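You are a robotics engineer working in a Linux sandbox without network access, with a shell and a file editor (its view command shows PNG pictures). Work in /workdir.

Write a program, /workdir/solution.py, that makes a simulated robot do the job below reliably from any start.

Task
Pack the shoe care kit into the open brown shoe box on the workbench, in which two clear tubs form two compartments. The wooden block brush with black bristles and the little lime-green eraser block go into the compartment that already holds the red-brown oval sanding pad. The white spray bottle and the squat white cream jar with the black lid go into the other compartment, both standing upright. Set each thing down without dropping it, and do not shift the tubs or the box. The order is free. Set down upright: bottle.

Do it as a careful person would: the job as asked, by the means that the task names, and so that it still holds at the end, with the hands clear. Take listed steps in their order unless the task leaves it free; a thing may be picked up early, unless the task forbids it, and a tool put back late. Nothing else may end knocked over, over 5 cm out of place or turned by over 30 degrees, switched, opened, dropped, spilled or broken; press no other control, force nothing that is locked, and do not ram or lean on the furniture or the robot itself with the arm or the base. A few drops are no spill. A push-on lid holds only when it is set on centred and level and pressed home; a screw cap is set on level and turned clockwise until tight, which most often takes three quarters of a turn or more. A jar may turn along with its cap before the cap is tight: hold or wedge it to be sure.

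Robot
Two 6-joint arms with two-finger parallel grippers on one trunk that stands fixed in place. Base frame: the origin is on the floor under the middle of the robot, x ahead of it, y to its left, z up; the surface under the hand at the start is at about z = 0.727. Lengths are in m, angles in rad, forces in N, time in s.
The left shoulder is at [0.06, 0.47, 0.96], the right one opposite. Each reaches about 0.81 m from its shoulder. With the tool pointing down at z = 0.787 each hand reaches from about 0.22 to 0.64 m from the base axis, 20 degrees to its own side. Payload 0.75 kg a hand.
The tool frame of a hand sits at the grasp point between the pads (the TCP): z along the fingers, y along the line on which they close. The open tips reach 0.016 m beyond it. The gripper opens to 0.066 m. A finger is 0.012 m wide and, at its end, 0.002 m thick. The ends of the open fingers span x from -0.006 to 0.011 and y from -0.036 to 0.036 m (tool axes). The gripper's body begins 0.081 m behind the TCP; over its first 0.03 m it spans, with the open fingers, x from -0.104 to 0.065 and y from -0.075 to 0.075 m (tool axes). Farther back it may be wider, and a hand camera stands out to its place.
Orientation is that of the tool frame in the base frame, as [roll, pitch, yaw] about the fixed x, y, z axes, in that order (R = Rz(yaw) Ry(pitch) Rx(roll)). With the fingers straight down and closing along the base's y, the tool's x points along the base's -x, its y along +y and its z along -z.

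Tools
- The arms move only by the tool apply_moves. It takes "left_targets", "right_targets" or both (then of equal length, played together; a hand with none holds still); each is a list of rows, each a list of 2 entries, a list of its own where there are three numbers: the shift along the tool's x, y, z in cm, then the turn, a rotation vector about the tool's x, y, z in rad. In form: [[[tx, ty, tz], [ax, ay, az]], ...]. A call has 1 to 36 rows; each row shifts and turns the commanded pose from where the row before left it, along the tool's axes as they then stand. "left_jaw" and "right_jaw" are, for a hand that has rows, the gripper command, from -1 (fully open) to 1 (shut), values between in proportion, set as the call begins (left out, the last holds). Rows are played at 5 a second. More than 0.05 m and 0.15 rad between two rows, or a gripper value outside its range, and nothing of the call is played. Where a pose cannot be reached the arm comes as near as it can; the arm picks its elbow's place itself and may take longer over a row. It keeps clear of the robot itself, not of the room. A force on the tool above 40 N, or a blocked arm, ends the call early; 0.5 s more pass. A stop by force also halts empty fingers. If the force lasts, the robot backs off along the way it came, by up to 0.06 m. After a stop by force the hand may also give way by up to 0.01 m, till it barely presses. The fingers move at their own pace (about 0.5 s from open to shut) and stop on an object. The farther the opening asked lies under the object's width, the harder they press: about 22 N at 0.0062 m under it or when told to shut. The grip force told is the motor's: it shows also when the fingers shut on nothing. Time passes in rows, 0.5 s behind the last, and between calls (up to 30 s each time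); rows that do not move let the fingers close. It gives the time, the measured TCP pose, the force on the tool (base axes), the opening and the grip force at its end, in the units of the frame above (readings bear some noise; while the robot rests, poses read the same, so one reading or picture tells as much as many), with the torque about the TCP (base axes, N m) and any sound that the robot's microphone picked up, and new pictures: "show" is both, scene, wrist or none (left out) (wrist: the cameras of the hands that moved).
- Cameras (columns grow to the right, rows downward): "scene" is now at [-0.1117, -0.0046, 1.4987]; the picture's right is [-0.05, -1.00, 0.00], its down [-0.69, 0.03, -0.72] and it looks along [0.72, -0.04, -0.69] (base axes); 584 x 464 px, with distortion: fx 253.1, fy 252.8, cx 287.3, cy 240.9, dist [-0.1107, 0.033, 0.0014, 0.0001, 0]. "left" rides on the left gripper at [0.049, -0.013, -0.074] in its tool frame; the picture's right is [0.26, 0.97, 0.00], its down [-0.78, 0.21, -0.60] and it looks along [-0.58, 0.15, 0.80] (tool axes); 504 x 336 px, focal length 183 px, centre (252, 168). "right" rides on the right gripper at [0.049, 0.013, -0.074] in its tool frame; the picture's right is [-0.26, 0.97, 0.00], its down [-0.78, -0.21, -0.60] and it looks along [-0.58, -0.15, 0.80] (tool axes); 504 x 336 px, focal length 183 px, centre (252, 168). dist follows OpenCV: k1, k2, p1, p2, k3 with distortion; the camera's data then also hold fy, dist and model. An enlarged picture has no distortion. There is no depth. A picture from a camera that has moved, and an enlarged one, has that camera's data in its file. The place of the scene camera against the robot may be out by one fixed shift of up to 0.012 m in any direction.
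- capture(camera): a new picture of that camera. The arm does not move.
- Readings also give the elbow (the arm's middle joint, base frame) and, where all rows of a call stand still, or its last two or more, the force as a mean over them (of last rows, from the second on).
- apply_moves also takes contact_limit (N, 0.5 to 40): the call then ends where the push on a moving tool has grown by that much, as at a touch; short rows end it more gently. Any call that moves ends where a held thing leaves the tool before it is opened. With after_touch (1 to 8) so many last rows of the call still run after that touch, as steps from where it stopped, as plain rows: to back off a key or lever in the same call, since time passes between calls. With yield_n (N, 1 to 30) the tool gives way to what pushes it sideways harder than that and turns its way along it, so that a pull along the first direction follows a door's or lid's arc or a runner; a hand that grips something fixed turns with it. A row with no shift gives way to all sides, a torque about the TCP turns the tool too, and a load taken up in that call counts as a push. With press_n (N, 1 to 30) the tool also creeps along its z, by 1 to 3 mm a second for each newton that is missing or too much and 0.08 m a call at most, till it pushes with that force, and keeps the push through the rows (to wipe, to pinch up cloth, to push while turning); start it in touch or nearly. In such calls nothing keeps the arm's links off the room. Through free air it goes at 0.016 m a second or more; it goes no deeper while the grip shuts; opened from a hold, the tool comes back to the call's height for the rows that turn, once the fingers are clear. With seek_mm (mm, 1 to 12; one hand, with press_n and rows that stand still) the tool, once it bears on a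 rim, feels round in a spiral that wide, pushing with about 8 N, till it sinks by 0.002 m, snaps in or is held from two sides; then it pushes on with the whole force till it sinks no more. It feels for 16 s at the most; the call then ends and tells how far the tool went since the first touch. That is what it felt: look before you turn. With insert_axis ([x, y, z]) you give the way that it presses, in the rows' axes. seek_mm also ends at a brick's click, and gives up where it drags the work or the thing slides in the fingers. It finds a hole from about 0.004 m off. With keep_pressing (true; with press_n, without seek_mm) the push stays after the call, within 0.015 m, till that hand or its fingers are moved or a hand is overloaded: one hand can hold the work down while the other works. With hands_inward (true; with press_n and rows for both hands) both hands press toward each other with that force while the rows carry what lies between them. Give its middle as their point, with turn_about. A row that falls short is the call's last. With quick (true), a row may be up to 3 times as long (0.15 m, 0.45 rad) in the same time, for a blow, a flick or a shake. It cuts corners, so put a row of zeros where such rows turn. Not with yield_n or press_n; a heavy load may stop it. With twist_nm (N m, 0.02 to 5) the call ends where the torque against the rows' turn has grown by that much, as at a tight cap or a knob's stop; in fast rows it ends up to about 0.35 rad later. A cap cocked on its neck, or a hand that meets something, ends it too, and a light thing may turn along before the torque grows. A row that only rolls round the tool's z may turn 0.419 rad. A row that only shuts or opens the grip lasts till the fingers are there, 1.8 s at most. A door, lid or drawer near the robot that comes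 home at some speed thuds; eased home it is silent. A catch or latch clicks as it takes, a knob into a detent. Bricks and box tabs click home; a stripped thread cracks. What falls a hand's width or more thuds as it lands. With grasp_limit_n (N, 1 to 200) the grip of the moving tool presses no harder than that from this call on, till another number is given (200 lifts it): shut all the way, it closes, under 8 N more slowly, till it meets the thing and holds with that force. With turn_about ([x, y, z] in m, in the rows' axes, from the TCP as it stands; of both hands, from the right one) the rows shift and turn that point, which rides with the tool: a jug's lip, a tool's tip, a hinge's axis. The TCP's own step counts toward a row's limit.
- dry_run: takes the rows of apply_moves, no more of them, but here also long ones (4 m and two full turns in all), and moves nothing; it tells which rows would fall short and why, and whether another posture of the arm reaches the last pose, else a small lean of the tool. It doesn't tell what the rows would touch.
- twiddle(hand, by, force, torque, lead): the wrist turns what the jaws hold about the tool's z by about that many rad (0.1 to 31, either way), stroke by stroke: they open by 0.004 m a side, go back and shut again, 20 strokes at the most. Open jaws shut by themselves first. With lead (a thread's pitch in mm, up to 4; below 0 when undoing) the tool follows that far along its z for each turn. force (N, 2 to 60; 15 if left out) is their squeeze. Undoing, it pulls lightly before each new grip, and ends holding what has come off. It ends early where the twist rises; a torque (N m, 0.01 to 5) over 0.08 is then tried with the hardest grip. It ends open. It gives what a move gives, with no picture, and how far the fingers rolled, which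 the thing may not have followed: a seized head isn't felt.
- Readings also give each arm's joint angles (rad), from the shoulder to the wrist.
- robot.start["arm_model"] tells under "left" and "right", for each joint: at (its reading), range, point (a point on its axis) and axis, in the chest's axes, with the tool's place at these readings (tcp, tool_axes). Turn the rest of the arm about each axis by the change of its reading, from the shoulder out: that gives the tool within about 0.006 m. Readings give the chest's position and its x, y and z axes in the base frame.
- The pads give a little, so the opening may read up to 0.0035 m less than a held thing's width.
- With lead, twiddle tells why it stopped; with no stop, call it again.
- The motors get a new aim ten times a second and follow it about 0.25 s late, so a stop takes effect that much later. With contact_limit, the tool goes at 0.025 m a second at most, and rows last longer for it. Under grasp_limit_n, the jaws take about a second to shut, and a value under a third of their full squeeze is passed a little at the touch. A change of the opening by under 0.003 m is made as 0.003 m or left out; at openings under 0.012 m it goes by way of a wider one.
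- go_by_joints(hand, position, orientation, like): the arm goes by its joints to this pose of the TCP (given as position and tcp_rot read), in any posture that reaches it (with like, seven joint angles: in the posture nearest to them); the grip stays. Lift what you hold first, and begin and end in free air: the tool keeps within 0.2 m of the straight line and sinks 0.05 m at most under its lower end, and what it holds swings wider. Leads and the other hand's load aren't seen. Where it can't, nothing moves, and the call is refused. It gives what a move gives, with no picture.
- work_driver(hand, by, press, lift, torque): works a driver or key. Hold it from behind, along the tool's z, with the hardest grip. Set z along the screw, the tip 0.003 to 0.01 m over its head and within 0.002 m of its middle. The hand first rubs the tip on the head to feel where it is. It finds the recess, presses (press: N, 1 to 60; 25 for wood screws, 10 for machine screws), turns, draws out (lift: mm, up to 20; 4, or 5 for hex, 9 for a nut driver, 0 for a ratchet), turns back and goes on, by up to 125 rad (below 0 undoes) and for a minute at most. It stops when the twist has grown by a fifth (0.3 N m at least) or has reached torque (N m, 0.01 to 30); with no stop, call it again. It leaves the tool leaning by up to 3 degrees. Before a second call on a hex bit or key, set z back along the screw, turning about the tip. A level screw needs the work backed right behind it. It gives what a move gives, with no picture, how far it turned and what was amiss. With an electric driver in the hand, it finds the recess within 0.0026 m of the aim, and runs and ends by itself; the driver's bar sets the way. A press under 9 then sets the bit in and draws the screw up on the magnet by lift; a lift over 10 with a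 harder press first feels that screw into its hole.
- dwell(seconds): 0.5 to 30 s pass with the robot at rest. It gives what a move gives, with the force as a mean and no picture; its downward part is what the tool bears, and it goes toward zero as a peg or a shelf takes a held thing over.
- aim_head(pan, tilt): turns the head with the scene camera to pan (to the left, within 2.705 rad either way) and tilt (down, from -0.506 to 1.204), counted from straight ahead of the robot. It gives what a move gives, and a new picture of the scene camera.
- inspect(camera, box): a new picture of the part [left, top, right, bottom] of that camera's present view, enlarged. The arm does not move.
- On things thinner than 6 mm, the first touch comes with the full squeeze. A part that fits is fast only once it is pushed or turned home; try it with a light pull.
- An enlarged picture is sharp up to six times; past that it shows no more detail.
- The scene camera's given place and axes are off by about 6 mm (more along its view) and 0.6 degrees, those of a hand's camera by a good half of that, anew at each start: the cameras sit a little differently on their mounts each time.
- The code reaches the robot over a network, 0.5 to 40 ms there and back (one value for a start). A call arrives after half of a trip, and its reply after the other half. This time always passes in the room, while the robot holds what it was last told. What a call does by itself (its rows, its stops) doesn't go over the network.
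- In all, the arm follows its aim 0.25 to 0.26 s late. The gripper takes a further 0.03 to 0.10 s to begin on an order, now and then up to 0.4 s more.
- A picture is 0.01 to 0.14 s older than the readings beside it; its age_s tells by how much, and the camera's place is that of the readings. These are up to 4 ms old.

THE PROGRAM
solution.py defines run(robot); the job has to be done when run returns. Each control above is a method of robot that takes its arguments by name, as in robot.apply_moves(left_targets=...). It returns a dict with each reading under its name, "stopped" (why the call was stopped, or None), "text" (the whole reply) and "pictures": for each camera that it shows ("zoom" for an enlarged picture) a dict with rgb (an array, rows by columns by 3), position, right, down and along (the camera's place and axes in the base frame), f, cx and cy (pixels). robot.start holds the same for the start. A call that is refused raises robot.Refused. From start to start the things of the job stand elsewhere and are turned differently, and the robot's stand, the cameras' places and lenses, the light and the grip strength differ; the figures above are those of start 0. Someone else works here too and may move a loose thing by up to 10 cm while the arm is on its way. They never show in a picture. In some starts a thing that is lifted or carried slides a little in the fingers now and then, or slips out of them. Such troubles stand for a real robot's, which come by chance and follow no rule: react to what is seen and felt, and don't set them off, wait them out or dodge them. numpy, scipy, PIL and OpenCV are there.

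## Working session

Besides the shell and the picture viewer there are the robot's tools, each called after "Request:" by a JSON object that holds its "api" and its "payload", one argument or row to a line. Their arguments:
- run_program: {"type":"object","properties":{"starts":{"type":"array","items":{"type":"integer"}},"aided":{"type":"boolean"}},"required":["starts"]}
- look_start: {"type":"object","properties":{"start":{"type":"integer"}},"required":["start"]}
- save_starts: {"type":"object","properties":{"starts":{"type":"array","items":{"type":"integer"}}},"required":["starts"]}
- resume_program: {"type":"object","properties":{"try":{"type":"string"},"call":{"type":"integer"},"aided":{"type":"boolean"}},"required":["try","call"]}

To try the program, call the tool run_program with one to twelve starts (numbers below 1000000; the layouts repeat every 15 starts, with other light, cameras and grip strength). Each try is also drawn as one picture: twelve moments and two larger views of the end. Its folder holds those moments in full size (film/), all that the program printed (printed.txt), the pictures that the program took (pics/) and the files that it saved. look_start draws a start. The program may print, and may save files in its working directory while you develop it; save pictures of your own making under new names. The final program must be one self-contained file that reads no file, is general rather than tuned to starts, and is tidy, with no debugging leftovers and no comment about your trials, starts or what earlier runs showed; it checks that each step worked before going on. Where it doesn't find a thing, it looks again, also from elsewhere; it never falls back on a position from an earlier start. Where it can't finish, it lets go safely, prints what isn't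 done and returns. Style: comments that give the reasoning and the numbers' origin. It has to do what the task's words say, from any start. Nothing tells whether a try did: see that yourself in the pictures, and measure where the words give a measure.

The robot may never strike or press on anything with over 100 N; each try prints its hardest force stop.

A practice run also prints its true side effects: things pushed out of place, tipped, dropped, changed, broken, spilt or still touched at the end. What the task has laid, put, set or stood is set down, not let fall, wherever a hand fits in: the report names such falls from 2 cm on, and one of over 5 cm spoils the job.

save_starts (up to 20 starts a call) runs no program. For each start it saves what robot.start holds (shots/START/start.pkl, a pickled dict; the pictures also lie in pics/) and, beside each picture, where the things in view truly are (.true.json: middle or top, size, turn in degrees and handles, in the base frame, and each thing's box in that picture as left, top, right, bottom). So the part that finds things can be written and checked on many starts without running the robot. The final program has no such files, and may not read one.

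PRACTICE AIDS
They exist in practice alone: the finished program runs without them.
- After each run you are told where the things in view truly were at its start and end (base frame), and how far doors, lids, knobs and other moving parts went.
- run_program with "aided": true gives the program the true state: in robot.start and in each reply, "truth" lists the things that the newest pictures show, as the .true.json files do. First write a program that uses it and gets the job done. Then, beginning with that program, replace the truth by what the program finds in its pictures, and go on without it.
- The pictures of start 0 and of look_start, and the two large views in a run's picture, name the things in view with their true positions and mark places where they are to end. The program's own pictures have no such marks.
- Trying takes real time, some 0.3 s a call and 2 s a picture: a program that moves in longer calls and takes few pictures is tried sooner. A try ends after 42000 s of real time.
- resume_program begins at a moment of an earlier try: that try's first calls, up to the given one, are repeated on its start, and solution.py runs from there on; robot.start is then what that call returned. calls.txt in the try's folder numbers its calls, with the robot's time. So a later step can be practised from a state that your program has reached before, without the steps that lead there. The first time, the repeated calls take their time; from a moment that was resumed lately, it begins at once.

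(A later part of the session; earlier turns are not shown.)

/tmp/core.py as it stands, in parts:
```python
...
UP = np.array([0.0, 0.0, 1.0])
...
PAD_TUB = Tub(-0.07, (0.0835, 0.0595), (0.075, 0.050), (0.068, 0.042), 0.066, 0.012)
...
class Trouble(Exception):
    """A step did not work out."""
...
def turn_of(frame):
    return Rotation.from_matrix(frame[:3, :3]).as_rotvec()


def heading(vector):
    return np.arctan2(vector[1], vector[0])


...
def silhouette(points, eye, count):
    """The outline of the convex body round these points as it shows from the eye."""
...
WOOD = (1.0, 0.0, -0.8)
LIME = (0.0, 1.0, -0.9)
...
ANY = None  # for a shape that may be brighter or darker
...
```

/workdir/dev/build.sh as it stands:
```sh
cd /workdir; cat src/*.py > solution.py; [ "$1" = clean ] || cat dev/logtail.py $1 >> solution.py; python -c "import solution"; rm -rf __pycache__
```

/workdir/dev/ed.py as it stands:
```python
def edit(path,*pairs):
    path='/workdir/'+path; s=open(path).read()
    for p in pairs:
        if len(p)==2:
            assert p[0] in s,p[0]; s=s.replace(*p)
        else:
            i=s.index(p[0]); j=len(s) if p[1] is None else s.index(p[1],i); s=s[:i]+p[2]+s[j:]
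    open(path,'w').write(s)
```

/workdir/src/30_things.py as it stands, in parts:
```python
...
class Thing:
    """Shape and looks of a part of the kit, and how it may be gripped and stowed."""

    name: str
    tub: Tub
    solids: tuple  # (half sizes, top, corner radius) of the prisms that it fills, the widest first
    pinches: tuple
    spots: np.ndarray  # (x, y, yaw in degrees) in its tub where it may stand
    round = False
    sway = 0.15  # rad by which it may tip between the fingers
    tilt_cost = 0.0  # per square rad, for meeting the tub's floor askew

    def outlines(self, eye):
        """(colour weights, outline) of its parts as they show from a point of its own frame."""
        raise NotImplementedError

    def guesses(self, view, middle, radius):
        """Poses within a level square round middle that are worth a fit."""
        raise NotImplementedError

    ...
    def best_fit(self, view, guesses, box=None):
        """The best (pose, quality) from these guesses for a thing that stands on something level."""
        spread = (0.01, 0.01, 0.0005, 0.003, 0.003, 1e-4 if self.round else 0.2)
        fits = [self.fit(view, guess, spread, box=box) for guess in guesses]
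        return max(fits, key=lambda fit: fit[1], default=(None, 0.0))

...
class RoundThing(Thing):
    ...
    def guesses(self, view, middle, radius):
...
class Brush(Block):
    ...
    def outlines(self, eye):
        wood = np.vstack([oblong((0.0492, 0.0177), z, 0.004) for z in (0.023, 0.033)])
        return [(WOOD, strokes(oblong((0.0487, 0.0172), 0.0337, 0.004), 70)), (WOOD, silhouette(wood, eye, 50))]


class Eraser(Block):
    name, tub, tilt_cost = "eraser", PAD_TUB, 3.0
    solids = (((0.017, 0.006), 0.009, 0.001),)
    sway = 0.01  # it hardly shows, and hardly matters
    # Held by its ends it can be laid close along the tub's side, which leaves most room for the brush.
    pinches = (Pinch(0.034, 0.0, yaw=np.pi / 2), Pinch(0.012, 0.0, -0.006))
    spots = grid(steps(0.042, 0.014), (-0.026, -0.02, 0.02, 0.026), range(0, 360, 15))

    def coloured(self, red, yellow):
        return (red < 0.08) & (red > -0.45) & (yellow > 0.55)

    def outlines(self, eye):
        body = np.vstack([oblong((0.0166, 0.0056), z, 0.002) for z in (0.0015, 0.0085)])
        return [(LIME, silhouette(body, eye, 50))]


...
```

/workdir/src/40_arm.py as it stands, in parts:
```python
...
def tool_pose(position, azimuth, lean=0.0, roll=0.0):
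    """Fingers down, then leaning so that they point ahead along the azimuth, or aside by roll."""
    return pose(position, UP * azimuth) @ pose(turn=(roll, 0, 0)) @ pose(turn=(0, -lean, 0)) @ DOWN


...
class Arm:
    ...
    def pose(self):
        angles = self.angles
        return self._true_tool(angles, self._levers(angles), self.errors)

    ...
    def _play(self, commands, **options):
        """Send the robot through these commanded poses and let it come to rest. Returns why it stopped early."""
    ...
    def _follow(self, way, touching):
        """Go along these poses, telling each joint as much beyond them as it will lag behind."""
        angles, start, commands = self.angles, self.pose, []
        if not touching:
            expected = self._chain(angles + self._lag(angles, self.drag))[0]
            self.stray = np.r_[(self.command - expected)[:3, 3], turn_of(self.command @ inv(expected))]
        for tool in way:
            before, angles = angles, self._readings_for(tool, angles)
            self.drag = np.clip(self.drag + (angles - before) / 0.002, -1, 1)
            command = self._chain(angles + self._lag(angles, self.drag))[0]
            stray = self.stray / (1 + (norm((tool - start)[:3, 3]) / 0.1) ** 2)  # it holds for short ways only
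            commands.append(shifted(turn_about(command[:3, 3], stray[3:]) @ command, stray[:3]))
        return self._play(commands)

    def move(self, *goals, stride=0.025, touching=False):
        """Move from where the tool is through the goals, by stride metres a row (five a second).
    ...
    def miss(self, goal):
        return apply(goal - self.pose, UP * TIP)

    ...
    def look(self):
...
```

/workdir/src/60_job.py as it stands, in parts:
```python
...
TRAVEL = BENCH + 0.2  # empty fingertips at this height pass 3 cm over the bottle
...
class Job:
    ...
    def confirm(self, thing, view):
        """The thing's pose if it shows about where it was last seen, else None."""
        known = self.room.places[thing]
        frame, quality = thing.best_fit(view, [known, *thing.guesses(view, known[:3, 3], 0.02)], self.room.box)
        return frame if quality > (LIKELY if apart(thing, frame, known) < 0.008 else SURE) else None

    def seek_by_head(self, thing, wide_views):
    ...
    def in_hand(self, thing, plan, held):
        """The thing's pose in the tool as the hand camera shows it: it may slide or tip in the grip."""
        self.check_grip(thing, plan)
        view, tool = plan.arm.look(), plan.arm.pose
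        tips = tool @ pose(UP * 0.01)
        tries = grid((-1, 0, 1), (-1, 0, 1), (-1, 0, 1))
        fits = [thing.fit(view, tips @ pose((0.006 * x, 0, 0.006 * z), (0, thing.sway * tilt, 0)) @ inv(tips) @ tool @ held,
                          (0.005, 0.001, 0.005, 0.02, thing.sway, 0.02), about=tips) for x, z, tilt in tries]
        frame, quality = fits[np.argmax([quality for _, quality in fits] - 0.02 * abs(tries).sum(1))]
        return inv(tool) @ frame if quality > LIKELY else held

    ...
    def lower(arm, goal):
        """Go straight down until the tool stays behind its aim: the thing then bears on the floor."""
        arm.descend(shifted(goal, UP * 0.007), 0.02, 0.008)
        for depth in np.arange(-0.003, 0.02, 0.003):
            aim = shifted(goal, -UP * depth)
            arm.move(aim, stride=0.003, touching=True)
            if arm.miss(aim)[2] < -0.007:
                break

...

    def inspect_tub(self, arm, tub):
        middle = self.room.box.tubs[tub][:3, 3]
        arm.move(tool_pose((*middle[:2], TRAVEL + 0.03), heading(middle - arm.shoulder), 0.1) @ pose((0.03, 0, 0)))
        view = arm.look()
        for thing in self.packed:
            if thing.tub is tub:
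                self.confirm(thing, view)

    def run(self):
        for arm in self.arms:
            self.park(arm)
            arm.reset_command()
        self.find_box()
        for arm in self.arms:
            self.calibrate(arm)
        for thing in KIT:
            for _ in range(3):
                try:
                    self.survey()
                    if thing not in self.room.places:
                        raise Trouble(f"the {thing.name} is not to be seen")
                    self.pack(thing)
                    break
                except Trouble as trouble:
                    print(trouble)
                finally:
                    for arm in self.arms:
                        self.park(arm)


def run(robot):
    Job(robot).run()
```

View /tmp/o.png

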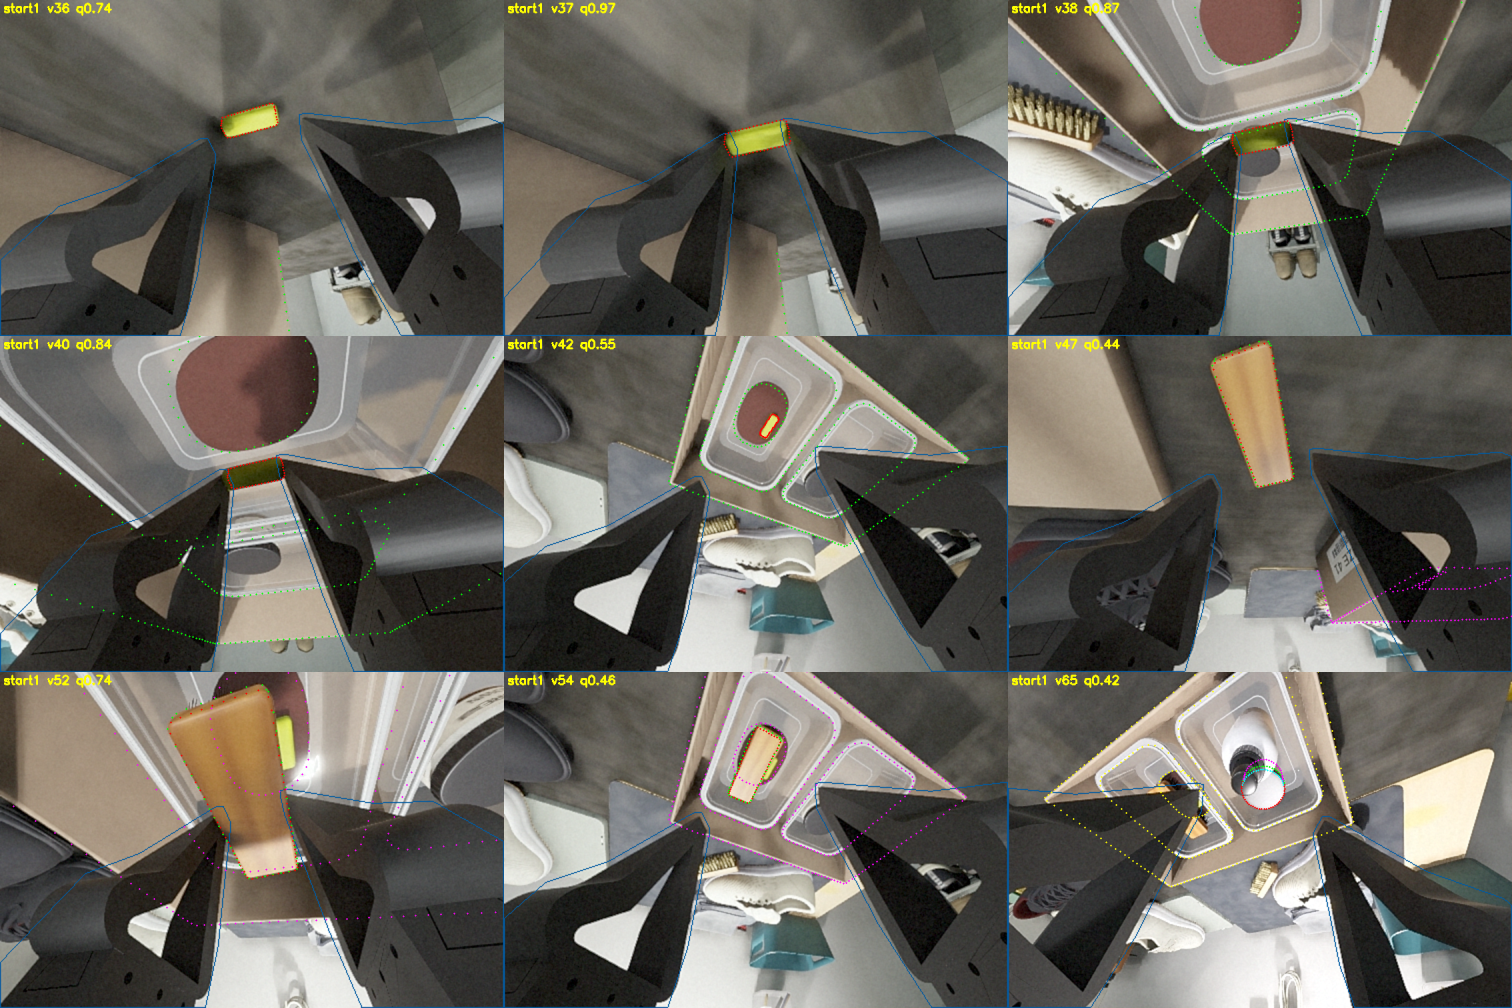

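```bash
cd /workdir && PYTHONPATH=dev python -B - <<'EOF'
from ed import edit
edit('src/30_things.py',
("    sway = 0.15  # rad by which it may tip between the fingers\n","    slide, sway = 0.005, 0.15  # m and rad by which it is likely to shift and tip between the fingers\n"),
("    sway = 0.01  # it hardly shows, and hardly matters\n","    slide, sway = 0.0005, 0.01  # any more, and it would be out of the fingertips\n"),
("(WOOD, silhouette(wood, eye, 50))","(ANY, silhouette(wood, eye, 70))"),
("        return [(LIME, silhouette(body, eye, 50))]","        return [(weights, silhouette(body, eye, 50)) for weights in (LIME, ANY)]"))
edit('src/40_arm.py',
("            self.stray = np.r_[(self.command - expected)[:3, 3], turn_of(self.command @ inv(expected))]\n",
"            stray = np.r_[(self.command - expected)[:3, 3], turn_of(self.command @ inv(expected))]\n            self.stray += 0.65 * (stray - self.stray)  # part of it is chance, and different next time\n"),
("        return self._play(commands)\n","        self.stray = stray\n        return self._play(commands)\n"))
edit('src/60_job.py',
("pose((0.006 * x, 0, 0.006 * z)","pose((thing.slide * x, 0, thing.slide * z)"),
("(0.005, 0.001, 0.005, 0.02, thing.sway, 0.02)","(0.004, 0.001, thing.slide, 0.02, thing.sway, 0.02)"),
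('''            if arm.miss(aim)[2] < -0.007:
''','''            # Pressing harder would drag the light tub along; it is done only if the floor comes too soon.
            if arm.miss(aim)[2] < (-0.0035 if arm.miss(goal)[2] > -0.002 else -0.007):
'''),
('    def inspect_tub','    def run(self)','''    def inspect_tub(self, arm, tub):
        """Look into a tub, from more sides if need be, and strike off what is not there as it should be."""
        frame = self.room.box.tubs[tub]
        unseen = {thing for thing in self.packed if thing.tub is tub}
        for azimuth in (10, 80, 45) if tub is PAD_TUB else (80, 45, 10):  # first along the gap between the two
            arm.move(tool_pose((*frame[:2, 3], TRAVEL + 0.02), -arm.side * np.radians(azimuth), 0.15) @ pose((0.04, 0, 0)))
            view = arm.look()
            for thing in list(unseen):
                place = self.confirm(thing, view)
                if place is not None:
                    self.room.places[thing] = place
                    unseen.remove(thing)
            if not unseen:
                return
        for thing in unseen:
            self.packed.remove(thing)
            del self.room.places[thing]
        raise Trouble(f"the {' and the '.join(thing.name for thing in unseen)} cannot be seen in the tub")

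'''),
('''        known = self.room.places[thing]
        frame, quality = thing.best_fit(view, [known, *thing.guesses(view, known[:3, 3], 0.02)], self.room.box)
''','''        known = self.room.places[thing]
        frame, quality = thing.best_fit(view, [known, *thing.guesses(view, known[:3, 3], 0.02)], self.room.box)
        frame = pose((*frame[:2, 3], known[2, 3]), UP * heading(frame[:, 0]))
'''))
EOF
bash dev/build.sh
```

```text
(no output)
```

Request:
{"api": "run_program", "payload": {
  "starts": [2,3,6,9,11,12],
  "aided": true
}}

```text
start 2: the program ran to its end; ended at 369 s after 222 calls; force stops 0; side effects: none; picture: runs/011_start2/film.png
truly, at the start (base frame, m): brown shoe cream jar middle [0.45, 0.19, 0.748], turned -90.0 degrees; suds box top [0.5, 0.02, 0.735], turned -90.0 degrees; black bristle brush middle [0.399, -0.344, 0.744], turned -114.0 degrees; rinse box top [0.5, -0.12, 0.735], turned -90.0 degrees; lime eraser block middle [0.234, -0.228, 0.731], turned -76.0 degrees; shoe cleaner bottle middle [0.337, 0.153, 0.796], turned 18.0 degrees; shoe cleaner spray button middle [0.337, 0.153, 0.886], slid to -0.0 (shut 0.0, open 0.006); shoe cleaner spray top middle [0.337, 0.153, 0.863], turned 18.0 degrees; rinse water box middle [0.5, -0.12, 0.762], turned -90.0 degrees; cream jar lid middle [0.45, 0.19, 0.766], turned -90.0 degrees; brown shoe box middle [0.5, -0.05, 0.78], turned -90.0 degrees; oval sanding pad middle [0.5, -0.12, 0.737], turned -90.0 degrees; soapy water box middle [0.5, 0.02, 0.76], turned -90.0 degrees
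truly, at the end (base frame, m): brown shoe cream jar middle [0.533, 0.015, 0.756], turned -60.0 degrees; suds box top [0.5, 0.02, 0.735], turned -90.0 degrees; black bristle brush middle [0.511, -0.126, 0.756], turned 180.0 degrees; rinse box top [0.501, -0.119, 0.735], turned -90.0 degrees; lime eraser block middle [0.508, -0.093, 0.744], turned -179.0 degrees; shoe cleaner bottle middle [0.469, 0.032, 0.804], turned 29.0 degrees; brown shoe box lid middle [0.34, -0.58, 0.742], turned -90.0 degrees; black trainer middle [0.533, -0.5, 0.779], turned 90.0 degrees
truly, parts that move: shoe cleaner spray button slides from 0 (shut) to 6 (open) mm: -0 at the start, -0 to -0 on the way, -0 at the end; sneaker tongue turns from 0 (shut) to 115 (open) degrees: 6 at the start, 6 to 6 on the way, 6 at the end
robot time 369 s, 222 calls, cpu 60 s

start 3: the program ran to its end; ended at 400 s after 245 calls; force stops 0; side effects: none; picture: runs/011_start3/film.png
truly, at the start (base frame, m): brown shoe cream jar middle [0.45, 0.29, 0.748], turned -90.0 degrees; suds box top [0.5, 0.12, 0.735], turned -90.0 degrees; black bristle brush middle [0.397, -0.235, 0.744], turned 53.0 degrees; rinse box top [0.5, -0.02, 0.735], turned -90.0 degrees; lime eraser block middle [0.348, -0.121, 0.731], turned -16.0 degrees; shoe cleaner bottle middle [0.25, 0.092, 0.796], turned -50.0 degrees; shoe cleaner spray button middle [0.25, 0.092, 0.886], slid to -0.0 (shut 0.0, open 0.006); shoe cleaner spray top middle [0.25, 0.092, 0.863], turned -50.0 degrees; cream jar lid middle [0.45, 0.29, 0.766], turned -90.0 degrees; rinse water box middle [0.5, -0.02, 0.762], turned -90.0 degrees; soapy water box middle [0.5, 0.12, 0.76], turned -90.0 degrees; brown shoe box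 middle [0.5, 0.05, 0.78], turned -90.0 degrees; oval sanding pad middle [0.5, -0.02, 0.737], turned -90.0 degrees; black trainer middle [0.533, -0.4, 0.779], turned 90.0 degrees; brown shoe box lid middle [0.34, -0.48, 0.742], turned -90.0 degrees
truly, at the end (base frame, m): brown shoe cream jar middle [0.532, 0.118, 0.756], turned 0.0 degrees; suds box top [0.501, 0.119, 0.735], turned -90.0 degrees; black bristle brush middle [0.512, -0.024, 0.756], turned 13.0 degrees; rinse box top [0.501, -0.019, 0.735], turned -90.0 degrees; lime eraser block middle [0.508, 0.01, 0.744], turned 0.0 degrees; shoe cleaner bottle middle [0.469, 0.127, 0.804], turned 161.0 degrees; brown shoe box lid middle [0.34, -0.48, 0.742], turned -90.0 degrees; sponge middle [0.535, -0.655, 0.743]; black trainer middle [0.533, -0.4, 0.779], turned 90.0 degrees
truly, parts that move: shoe cleaner spray button slides from 0 (shut) to 6 (open) mm: -0 at the start, -0 to -0 on the way, -0 at the end; sneaker tongue turns from 0 (shut) to 115 (open) degrees: 6 at the start, 6 to 6 on the way, 6 at the end
the eraser is no longer where it was
robot time 400 s, 245 calls, cpu 60 s

start 6: the program ran to its end; ended at 359 s after 219 calls; force stops 0; side effects: none; picture: runs/011_start6/film.png
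truly, at the start (base frame, m): brown shoe cream jar middle [0.4, 0.29, 0.748], turned -90.0 degrees; suds box top [0.45, 0.12, 0.735], turned -90.0 degrees; black bristle brush middle [0.318, -0.231, 0.744], turned 86.0 degrees; rinse box top [0.45, -0.02, 0.735], turned -90.0 degrees; lime eraser block middle [0.307, -0.114, 0.731], turned 2.0 degrees; shoe cleaner bottle middle [0.246, 0.171, 0.796], turned 83.0 degrees; shoe cleaner spray button middle [0.246, 0.171, 0.886], slid to -0.0 (shut 0.0, open 0.006); shoe cleaner spray top middle [0.246, 0.171, 0.863], turned 83.0 degrees; cream jar lid middle [0.4, 0.29, 0.766], turned -90.0 degrees; soapy water box middle [0.45, 0.12, 0.76], turned -90.0 degrees; brown shoe box middle [0.45, 0.05, 0.78], turned -90.0 degrees; rinse water box middle [0.45, -0.02, 0.762], turned -90.0 degrees; oval sanding pad middle [0.45, -0.02, 0.737], turned -90.0 degrees; sneaker tongue middle [0.708, 0.118, 0.837], turned to 6.0 degrees (shut 0.0, open 115.0)
truly, at the end (base frame, m): brown shoe cream jar middle [0.48, 0.123, 0.756], turned -1.0 degrees; suds box top [0.451, 0.12, 0.735], turned -90.0 degrees; black bristle brush middle [0.46, -0.025, 0.756], turned -1.0 degrees; rinse box top [0.451, -0.019, 0.735], turned -90.0 degrees; lime eraser block middle [0.457, 0.009, 0.744], turned -1.0 degrees; shoe cleaner bottle middle [0.421, 0.113, 0.804], turned 123.0 degrees; brown shoe box lid middle [0.29, -0.48, 0.742], turned -90.0 degrees; sponge middle [0.485, -0.655, 0.743]; black trainer middle [0.483, -0.4, 0.779], turned 90.0 degrees
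truly, parts that move: shoe cleaner spray button slides from 0 (shut) to 6 (open) mm: -0 at the start, -0 to -0 on the way, -0 at the end; sneaker tongue turns from 0 (shut) to 115 (open) degrees: 6 at the start, 6 to 6 on the way, 6 at the end; shoe dryer door turns from 0 (shut) to 115 (open) degrees: 0 at the start, 0 to 0 on the way, 0 at the end
robot time 358 s, 219 calls, cpu 60 s

start 9: the program ran to its end; ended at 357 s after 218 calls; force stops 0; side effects: none; picture: runs/011_start9/film.png
truly, at the start (base frame, m): brown shoe cream jar middle [0.45, 0.34, 0.748], turned -90.0 degrees; suds box top [0.5, 0.17, 0.735], turned -90.0 degrees; black bristle brush middle [0.284, -0.217, 0.744], turned 139.0 degrees; rinse box top [0.5, 0.03, 0.735], turned -90.0 degrees; lime eraser block middle [0.259, -0.001, 0.731], turned 1.0 degrees; shoe cleaner bottle middle [0.264, 0.294, 0.796], turned -53.0 degrees; shoe cleaner spray button middle [0.264, 0.294, 0.886], slid to -0.0 (shut 0.0, open 0.006); shoe cleaner spray top middle [0.264, 0.294, 0.863], turned -53.0 degrees; cream jar lid middle [0.45, 0.34, 0.766], turned -90.0 degrees; rinse water box middle [0.5, 0.03, 0.762], turned -90.0 degrees; oval sanding pad middle [0.5, 0.03, 0.737], turned -90.0 degrees; brown shoe box middle [0.5, 0.1, 0.78], turned -90.0 degrees; soapy water box middle [0.5, 0.17, 0.76], turned -90.0 degrees; sneaker tongue middle [0.758, 0.167, 0.837], turned to 6.0 degrees (shut 0.0, open 115.0); black trainer middle [0.533, -0.35, 0.779], turned 90.0 degrees
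truly, at the end (base frame, m): brown shoe cream jar middle [0.531, 0.173, 0.756], turned 0.0 degrees; suds box top [0.501, 0.17, 0.735], turned -90.0 degrees; black bristle brush middle [0.517, 0.032, 0.756], turned 24.0 degrees; rinse box top [0.501, 0.031, 0.735], turned -90.0 degrees; lime eraser block middle [0.536, 0.007, 0.744], turned 13.0 degrees; shoe cleaner bottle middle [0.465, 0.158, 0.804], turned -24.0 degrees; brown shoe box lid middle [0.34, -0.43, 0.742], turned -90.0 degrees; sponge middle [0.535, -0.605, 0.743]
truly, parts that move: shoe cleaner spray button slides from 0 (shut) to 6 (open) mm: -0 at the start, -0 to -0 on the way, -0 at the end; sneaker tongue turns from 0 (shut) to 115 (open) degrees: 6 at the start, 6 to 6 on the way, 6 at the end; shoe dryer door turns from 0 (shut) to 115 (open) degrees: 0 at the start, 0 to 0 on the way, 0 at the end
robot time 357 s, 218 calls, cpu 50 s

start 11: the program ran to its end; ended at 420 s after 266 calls; force stops 0; side effects: none; picture: runs/011_start11/film.png
truly, at the start (base frame, m): brown shoe cream jar middle [0.5, 0.24, 0.748], turned -90.0 degrees; suds box top [0.55, 0.07, 0.735], turned -90.0 degrees; black bristle brush middle [0.316, -0.179, 0.744], turned -138.0 degrees; rinse box top [0.55, -0.07, 0.735], turned -90.0 degrees; lime eraser block middle [0.316, -0.03, 0.731], turned -149.0 degrees; shoe cleaner bottle middle [0.294, 0.065, 0.796], turned 137.0 degrees; shoe cleaner spray button middle [0.294, 0.065, 0.886], slid to -0.0 (shut 0.0, open 0.006); shoe cleaner spray top middle [0.294, 0.065, 0.863], turned 137.0 degrees; rinse water box middle [0.55, -0.07, 0.762], turned -90.0 degrees; cream jar lid middle [0.5, 0.24, 0.766], turned -90.0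 degrees; brown shoe box middle [0.55, 0.0, 0.78], turned -90.0 degrees; oval sanding pad middle [0.55, -0.07, 0.737], turned -90.0 degrees; soapy water box middle [0.55, 0.07, 0.76], turned -90.0 degrees
truly, at the end (base frame, m): brown shoe cream jar middle [0.583, 0.06, 0.756], turned -110.0 degrees; suds box top [0.552, 0.069, 0.735], turned -90.0 degrees; black bristle brush middle [0.564, -0.077, 0.756], turned -180.0 degrees; rinse box top [0.548, -0.07, 0.735], turned -90.0 degrees; lime eraser block middle [0.552, -0.046, 0.744], turned 180.0 degrees; shoe cleaner bottle middle [0.516, 0.08, 0.804], turned 168.0 degrees; brown shoe box lid middle [0.39, -0.53, 0.742], turned -90.0 degrees
truly, parts that move: shoe cleaner spray button slides from 0 (shut) to 6 (open) mm: -0 at the start, -0 to -0 on the way, -0 at the end; sneaker tongue turns from 0 (shut) to 115 (open) degrees: 6 at the start, 6 to 6 on the way, 6 at the end
the brush is no longer where it was
the fingers do not get down beside the brush
robot time 420 s, 266 calls, cpu 55 s

start 12: the program ran to its end; ended at 418 s after 252 calls; force stops 1, the hardest at 40 N; side effects: none; picture: runs/011_start12/film.png
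truly, at the start (base frame, m): brown shoe cream jar middle [0.45, 0.24, 0.748], turned -90.0 degrees; suds box top [0.5, 0.07, 0.735], turned -90.0 degrees; black bristle brush middle [0.272, -0.26, 0.744], turned 141.0 degrees; rinse box top [0.5, -0.07, 0.735], turned -90.0 degrees; lime eraser block middle [0.283, -0.141, 0.731], turned -128.0 degrees; shoe cleaner bottle middle [0.369, 0.212, 0.796], turned 46.0 degrees; shoe cleaner spray button middle [0.369, 0.212, 0.886], slid to -0.0 (shut 0.0, open 0.006); shoe cleaner spray top middle [0.369, 0.212, 0.863], turned 47.0 degrees; cream jar lid middle [0.45, 0.24, 0.766], turned -90.0 degrees; soapy water box middle [0.5, 0.07, 0.76], turned -90.0 degrees; rinse water box middle [0.5, -0.07, 0.762], turned -90.0 degrees; brown shoe box middle [0.5, 0.0, 0.78], turned -90.0 degrees; oval sanding pad middle [0.5, -0.07, 0.737], turned -90.0 degrees; sneaker tongue middle [0.758, 0.068, 0.837], turned to 6.0 degrees (shut 0.0, open 115.0); black trainer middle [0.533, -0.45, 0.779], turned 90.0 degrees
truly, at the end (base frame, m): brown shoe cream jar middle [0.528, 0.064, 0.756], turned -21.0 degrees; suds box top [0.5, 0.07, 0.735], turned -90.0 degrees; black bristle brush middle [0.498, -0.065, 0.756], turned 18.0 degrees; rinse box top [0.501, -0.069, 0.735], turned -90.0 degrees; lime eraser block middle [0.533, -0.089, 0.744], turned 176.0 degrees; shoe cleaner bottle middle [0.467, 0.08, 0.804], turned 106.0 degrees; brown shoe box lid middle [0.34, -0.53, 0.742], turned -90.0 degrees; black trainer middle [0.533, -0.45, 0.779], turned 90.0 degrees
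truly, parts that move: shoe cleaner spray button slides from 0 (shut) to 6 (open) mm: -0 at the start, -0 to -0 on the way, -0 at the end; sneaker tongue turns from 0 (shut) to 115 (open) degrees: 6 at the start, 6 to 6 on the way, 6 at the end
the eraser is no longer where it was
robot time 418 s, 252 calls, cpu 67 s
```

```bash
cd /workdir && wc -l src/*.py && cat src/10_head.py src/20_vision.py
```

```text
  132 src/10_head.py
  257 src/20_vision.py
  208 src/30_things.py
  328 src/40_arm.py
  165 src/50_plan.py
  332 src/60_job.py
 1422 total
"""Pack the shoe care kit into the two tubs of the shoe box.

1. The head camera finds the box and the four things. The box, of known size and standing on the
   bench, fixes the "bench frame": the base frame but for the head camera's small sideways error.
2. Each hand looks at the box from several sides. That gives the errors of its joint readings and
   of its camera's mount, so that the fingers can be steered to a millimetre or two.
3. For each thing a hand, a grasp and a place in the tub are chosen that keep the gripper clear.
   The hand camera finds the thing again before the grasp, in the grip and after setting it down.
"""
import itertools
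from dataclasses import dataclass
from functools import cached_property

import cv2
import numpy as np
from numpy.linalg import inv, norm
from scipy.spatial.transform import Rotation

# Lengths are in metres. The sizes of the box, the kit and the gripper are those of the parts
# themselves; where anything stands comes from the pictures.
BENCH = 0.727  # height of the bench, from the robot's description
UP = np.array([0.0, 0.0, 1.0])

# The box's frame lies in the middle of its foot, y along its length, the pad's tub at -y.
BOX_HALF = np.array([0.0955, 0.1505])
BOX_HEIGHT = 0.107
BOX_WALL = 0.003


@dataclass(frozen=True)
class Tub:
    y: float  # of its middle, where two tubs stand side by side in the box
    rim: tuple  # half sizes over the lip
    mouth: tuple  # half sizes inside, under the lip
    floor: tuple  # half sizes of the floor
    height: float  # of the rim over the bench
    rest: float  # height over the bench at which things come to stand


PAD_TUB = Tub(-0.07, (0.0835, 0.0595), (0.075, 0.050), (0.068, 0.042), 0.066, 0.012)
FREE_TUB = Tub(0.07, (0.0845, 0.0627), (0.078, 0.055), (0.071, 0.047), 0.062, 0.008)
TUB_CORNER = 0.02  # radius
PAD_HALF = (0.043, 0.033)


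class Trouble(Exception):
    """A step did not work out."""


# ---------------------------------------------------------------------------------- geometry
# A pose is a 4 x 4 matrix. An outline is an array of short strokes (n, 2, 3) that run
# anticlockwise round a shape as the camera sees it.

def pose(position=(0, 0, 0), turn=(0, 0, 0)):
    """The pose with this position and this rotation vector or matrix."""
    turn = np.asarray(turn, float)
    result = np.eye(4)
    result[:3, :3] = turn if turn.ndim == 2 else cv2.Rodrigues(turn)[0]
    result[:3, 3] = position
    return result


def on_bench(x, y, yaw=0.0):
    return pose((x, y, BENCH), UP * yaw)


def turn_about(point, turn):
    return pose(point, turn) @ pose(-np.asarray(point))


def shifted(frame, shift):
    return pose(shift) @ frame


def apply(frame, points):
    return np.asarray(points) @ frame[:3, :3].T + frame[:3, 3]


def turn_of(frame):
    return Rotation.from_matrix(frame[:3, :3]).as_rotvec()


def heading(vector):
    return np.arctan2(vector[1], vector[0])


def wrap(angle):
    return (angle + np.pi) % (2 * np.pi) - np.pi


def grid(*axes):
    return np.stack(np.meshgrid(*axes, indexing="ij"), -1).reshape(-1, len(axes))


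def steps(half, step):
    """Values from -half to half, zero among them."""
    count = round(half / step)
    return np.arange(-count, count + 1) * step


def oblong(half, z, corner=0.0):
    """Points anticlockwise round a rectangle with rounded corners."""
    points = []
    for quarter, signs in enumerate(((1, 1), (-1, 1), (-1, -1), (1, -1))):
        x, y = (np.asarray(half) - corner) * signs
        for angle in (quarter + np.linspace(0, 1, 13 if corner else 1)) * np.pi / 2:
            points.append((x + corner * np.cos(angle), y + corner * np.sin(angle), z))
    return np.array(points)


def ring(radius, z):
    return oblong((radius, radius), z, radius)


def strokes(points, count, closed=True):
    """An outline of evenly spaced strokes along a polygon."""
    points = np.vstack([points, points[:1]]) if closed else np.asarray(points)
    way = np.r_[0, np.cumsum(norm(np.diff(points, axis=0), axis=1))]
    at = (np.arange(count)[:, None] + (0.5, 0.51)) * way[-1] / count
    return np.stack([np.interp(at, way, axis) for axis in points.T], -1)


def silhouette(points, eye, count):
    """The outline of the convex body round these points as it shows from the eye."""
    along = points.mean(0) - eye
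    along /= norm(along)
    right = np.cross(along, np.eye(3)[np.argmin(abs(along))])
    rays = (points - eye) @ np.c_[right, np.cross(right, along), along]
    hull = cv2.convexHull((rays[:, :2] / rays[:, 2:]).astype(np.float32), returnPoints=False)
    return strokes(points[hull[:, 0]], count)


# ---------------------------------------------------------------------------------- pictures

# Weights of red, green and blue under which a shape is brighter than what lies round it.
CARD = (1.0, 0.0, -0.3)
WHITE = (0.0, 0.3, 0.7)
RED = (1.0, -1.0, 0.0)
WOOD = (1.0, 0.0, -0.8)
LIME = (0.0, 1.0, -0.9)
BLACK = (-0.3, -0.4, -0.3)
ANY = None  # for a shape that may be brighter or darker


def camera_pose(picture):
    axes = np.c_[picture["right"], picture["down"], picture["along"]]
    return pose(picture["position"], Rotation.from_matrix(axes).as_matrix())


def sample(image, pixels):
    flat = pixels.reshape(len(pixels), -1, 2).astype(np.float32)
    values = cv2.remap(image, flat, None, cv2.INTER_LINEAR, borderMode=cv2.BORDER_REPLICATE)
    return values.reshape(pixels.shape[:-1] + image.shape[2:])


class View:
    """A picture without distortion, and the pose of its camera."""

    def __init__(self, picture, frame):
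        self.rgb = picture["rgb"]
        self.pose = frame
        self.f = picture["f"]
        self.centre = np.array([picture["cx"], picture["cy"]]) - 0.5  # from pixel corners to middles
        self.hidden = np.zeros(self.rgb.shape[:2], np.uint8)  # where the hand's own fingers are
        # The root evens out the grain between the dark bench and the bright box.
        self.tone = cv2.GaussianBlur(np.sqrt(self.rgb.astype(np.float32) + 8), (0, 0), 0.7)
        # A step in tone that counts as half an edge: well over the steps in the calmest quarter.
        self.grain = 0.06 + 4 * np.percentile(abs(np.diff(self.tone[..., 1])), 25)

    def layer(self, weights):
        return self.tone if weights is ANY else self.tone @ np.float32(weights)

    def pixels(self, local):
        """Where points of the camera's frame show."""
        return self.f * local[..., :2] / np.maximum(local[..., 2:], 1e-3) + self.centre

    def project(self, points):
        return self.pixels(apply(inv(self.pose), points))

    def on_level(self, pixels, z):
        """The points at height z that show at these pixels."""
        rays = np.c_[(pixels - self.centre) / self.f, np.ones(len(pixels))] @ self.pose[:3, :3].T
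        return self.pose[:3, 3] + rays * (z - self.pose[2, 3]) / np.minimum(rays[:, 2:], -1e-3)

    def shows(self, pixels):
        inside = ((pixels > 3) & (pixels < np.array(self.hidden.shape[::-1]) - 4)).all(-1)
        return inside & (sample(self.hidden, pixels) == 0)

    def sees(self, points):
        local = apply(inv(self.pose), np.atleast_2d(points))
        return (self.shows(self.pixels(local)) & (local[:, 2] > 0.02)).any()

    def trace(self, outline):
        """For an outline in the camera's frame: its pixels, inward normals and visibility."""
        at = self.pixels(outline[..., 0, :])
        along = self.pixels(outline[..., 1, :]) - at
        along /= norm(along, axis=-1, keepdims=True) + 1e-9
        return at, along[..., ::-1] * (1, -1), self.shows(at) & (outline[..., 0, 2] > 0.01)

    def tints(self):
        """log(red / green) and log(green / blue), free of the cast: most of the room is grey."""
        logs = np.log(cv2.GaussianBlur(self.rgb.astype(np.float32), (0, 0), 0.8) + 12)
        tints = -np.diff(logs, axis=2)
        return np.moveaxis(tints - np.clip(np.median(tints, (0, 1)), -0.15, 0.15), 2, 0)

    def patches(self, mask, z):
        """(pose on the bench, length, width) of each patch of the mask, taken to lie at height z."""
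        found = []
        for contour in cv2.findContours(np.uint8(mask), cv2.RETR_EXTERNAL, cv2.CHAIN_APPROX_NONE)[0]:
            if cv2.contourArea(contour) >= 12:
                flat = self.on_level(contour[:, 0], z)[:, :2].astype(np.float32)
                (x, y), (a, b), angle = cv2.minAreaRect(flat)
                found.append((on_bench(x, y, np.radians(angle + 90 * (a < b))), max(a, b), min(a, b)))
        return found

    def edge_scores(self, weights, outlines, span):
        """How well each of many outlines lies on edges, give or take span pixels (0 to 1)."""
        image = cv2.GaussianBlur(self.layer(weights), (0, 0), span / 2)
        scores = []
        for batch in np.array_split(outlines, len(outlines) // 2000 + 1):
            at, normal, seen = self.trace(batch)
            across, along = (contrast(sample(image, at + span * way) - sample(image, at - span * way), weights)
                             for way in (normal, normal[..., ::-1] * (-1, 1)))
            edge = np.maximum(across - abs(along), 0)
            scores.append((seen * edge / (edge + 3 * self.grain)).sum(1) / visible_count(seen))
        return np.concatenate(scores)

    def nearest_edges(self, weights, at, normal, reach):
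        """How far along each normal the likeliest edge lies, and how sure it is (0 to 1)."""
        ticks = steps(reach + 1, 0.5)
        spots = at[:, None] + normal[:, None] * ticks[:, None]
        aside = (normal[:, ::-1] * (-1.5, 1.5))[:, None]
        image = self.layer(weights)
        left, straight, right = (sample(image, spots + k * aside) for k in (-1, 0, 1))
        profile = (left + straight + right) / 3
        edge = np.maximum(contrast(profile[:, 2:] - profile[:, :-2], weights), 0)
        slant = abs(contrast(right - left, weights))[:, 2:-2] / 3  # clutter has edges that run any way
        ticks, before, middle, after = ticks[2:-2], edge[:, :-2], edge[:, 1:-1], edge[:, 2:]
        peak = ((middle > before) & (middle >= after)) / (1 + (slant / (0.3 * middle + 0.3 * self.grain)) ** 4)
        likely = peak * middle / (middle + 3 * self.grain) * np.exp(-0.5 * (ticks / reach) ** 2)
        best = np.arange(len(at)), likely.argmax(1)
        a, b, c = before[best], middle[best], after[best]
        apex = 0.25 * np.clip((c - a) / np.maximum(2 * b - a - c, 1e-6), -1, 1)  # of a parabola
        return ticks[best[1]] + apex, peak[best] * b ** 2 / (b ** 2 + self.grain ** 2)


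def contrast(step, weights):
    return np.sqrt((step ** 2).mean(-1)) if weights is ANY else step


def visible_count(seen):
    """What a score is divided by. An outline that is mostly out of sight must not score high."""
    return np.maximum(seen.sum(-1), 0.5 * seen.shape[-1])


def fit_edges(layers, model, spread, start=None, reaches=(5, 3, 2, 1.5)):
    """Adjust numbers x until the outlines model(x) lie on edges in the pictures.

    layers holds (view, colour weights) for each outline, which is given in that camera's frame.
    spread tells how far from zero each number is likely to be; the search narrows through reaches
    (pixels). Returns x and the share of each outline that ends within a pixel or so of an edge.
    """
    spread = np.asarray(spread, float)
    x = np.zeros(len(spread)) if start is None else np.array(start, float)

    def pixels(numbers):
        return np.vstack([view.pixels(outline[:, 0]) for (view, _), outline in zip(layers, model(numbers))])

    for reach in reaches:
        parts = []
        for (view, weights), outline in zip(layers, model(x)):
            at, normal, seen = view.trace(outline)
            parts.append((at, normal, seen, *view.nearest_edges(weights, at, normal, reach)))
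        at, normal, seen, offset, sure = (np.concatenate(column) for column in zip(*parts))
        slopes = np.stack([((pixels(x + 1e-3 * d) - at) * normal).sum(1) * 1e3 for d in np.diag(spread)], 1)
        step = np.zeros(len(x))
        for scale in (reach, reach / 2, reach / 3, reach / 3):  # stray edges count less and less
            weighted = slopes.T * (seen * sure / (1 + ((offset - slopes @ step) / scale) ** 2) ** 2)
            step = np.linalg.solve(weighted @ slopes + np.eye(len(x)), weighted @ offset - x / spread)
        x += step * spread
    hits = seen * sure / (1 + ((offset - slopes @ step) / (0.7 * reach)) ** 4)
    cuts = np.cumsum([len(part[0]) for part in parts])[:-1]
    return x, np.array([h.sum() / visible_count(s) for h, s in zip(np.split(hits, cuts), np.split(seen, cuts))])


def best_apart(points, scores, distance, count):
    """The best-scoring points, no two of them nearer than distance."""
    chosen, scores = [], scores.copy()
    while len(chosen) < count and scores.max() > 0:
        chosen.append(points[scores.argmax()])
        scores[norm(points - chosen[-1], axis=1) < distance] = 0
    return chosen


# ---------------------------------------------------------------------------------- the box

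def box_outline(eye):
    """The box's rim and the two upright edges that bound it as seen from the eye."""
    corners = oblong(BOX_HALF, BOX_HEIGHT)
    facing = [np.cross(corners[(i + 1) % 4] - corners[i], eye - corners[i])[2] < 0 for i in range(4)]
    parts = [strokes(corners, 140)]
    for i, corner in enumerate(corners):
        if facing[i] != facing[i - 1]:
            ends = [corner, corner * (1, 1, 0.2)]  # the foot is lost in shadow
            parts.append(strokes(ends if facing[i] else ends[::-1], 12, closed=False))
    return np.vstack(parts)


def behind_walls(points, eye):
    """Which points (box frame) the box's walls hide from the eye, with 2 mm to spare."""
    hidden = np.zeros(points.shape[:-1], bool)
    for axis, side in itertools.product((0, 1), (-1, 1)):
        share = (side * BOX_HALF[axis] - points[..., axis]) / (eye[axis] - points[..., axis] + 1e-9)
        hit = points + share[..., None] * (eye - points)
        hidden |= ((share > 0) & (share < 1) & (hit[..., 2] < BOX_HEIGHT + 0.002)
                   & (abs(hit[..., 1 - axis]) < BOX_HALF[1 - axis] + 0.002))
    return hidden


def tub_outline(tub, eye):
    outline = strokes(oblong(tub.rim, tub.height, TUB_CORNER + 0.005), 70)
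    return outline[~behind_walls(outline[:, 0] + (0, tub.y, 0), eye)]


class Box:
    """Where the box and its tubs stand."""

    def __init__(self, frame, view):
        self.pose = frame
        eye = apply(inv(frame), view.pose[:3, 3])
        self.tubs = {tub: self._fit_tub(tub, view, eye) for tub in (PAD_TUB, FREE_TUB)}

    def _fit_tub(self, tub, view, eye):
        def frame(x):
            return self.pose @ pose((x[0], tub.y + x[1], 0), UP * x[2])

        outline, to_camera = tub_outline(tub, eye), inv(view.pose)
        tries = grid(steps(0.008, 0.002), steps(0.014, 0.002), [0])  # the tubs' play in the box
        scores = view.edge_scores(WHITE, np.array([apply(to_camera @ frame(x), outline) for x in tries]), 2)
        x, _ = fit_edges([(view, WHITE)], lambda x: [apply(to_camera @ frame(x), outline)],
                         (0.01, 0.01, 0.05), tries[scores.argmax()], (3, 2, 1.5))
        return frame(x)

    def outlines(self, camera):
        """(colour weights, outline) of box, tubs and pad as they show from a camera's place."""
        eye = apply(inv(self.pose), camera)
        pad = strokes(oblong(PAD_HALF, PAD_TUB.rest, 0.03), 40)
        pad = pad[~behind_walls(pad[:, 0] + (0, PAD_TUB.y, 0), eye)]
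        parts = [(CARD, apply(self.pose, box_outline(eye))), (RED, apply(self.tubs[PAD_TUB], pad))]
        parts += [(WHITE, apply(frame, tub_outline(tub, eye))) for tub, frame in self.tubs.items()]
        return [part for part in parts if len(part[1]) >= 8]


def spot_box(view):
    """The box's rough pose: the rim that fits best round a red-brown patch. None if there is none."""
    red, yellow = view.tints()
    best, best_score = None, 0.3
    rim = strokes(oblong(BOX_HALF, BOX_HEIGHT), 60)
    shifts = grid(steps(0.04, 0.004), steps(0.04, 0.004), [0])  # the near wall hides part of the pad
    for patch, length, width in view.patches((red > 0.4) & (yellow < 0.6 * red), BENCH + PAD_TUB.rest):
        if not (0.03 < length < 0.11 and width > 0.012):
            continue
        for yaw in np.radians(np.arange(0, 360, 3)):
            frame = on_bench(*patch[:2, 3], yaw) @ pose((0, -PAD_TUB.y, 0))
            outlines = apply(inv(view.pose), apply(frame, rim) + shifts[:, None, None])
            scores = view.edge_scores(CARD, outlines, 2)
            if scores.max() > best_score:
                best, best_score = shifted(frame, shifts[scores.argmax()]), scores.max()
    return best


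def fit_box(view, guess, camera_free):
    """Fit the box in a head view. Returns its pose, the correction of the camera and the quality.

    The box's size and the bench's height tell the camera's errors in tilt and height.
    """
    def frames(x):
        return guess @ pose((x[0], x[1], 0), UP * x[2]), shifted(turn_about(view.pose[:3, 3], x[3:6]), UP * x[6])

    def model(x):
        box, correction = frames(x)
        return [apply(inv(correction @ view.pose) @ box, outline)]

    outline = box_outline(apply(inv(guess), view.pose[:3, 3]))
    spread = [0.03, 0.03, 0.1] + [0.01 if camera_free else 1e-5] * 4  # 0.6 degrees and 1 cm, as described
    x, quality = fit_edges([(view, CARD)], model, spread, reaches=(10, 6, 3, 2, 1.5))
    return *frames(x), quality[0]
```

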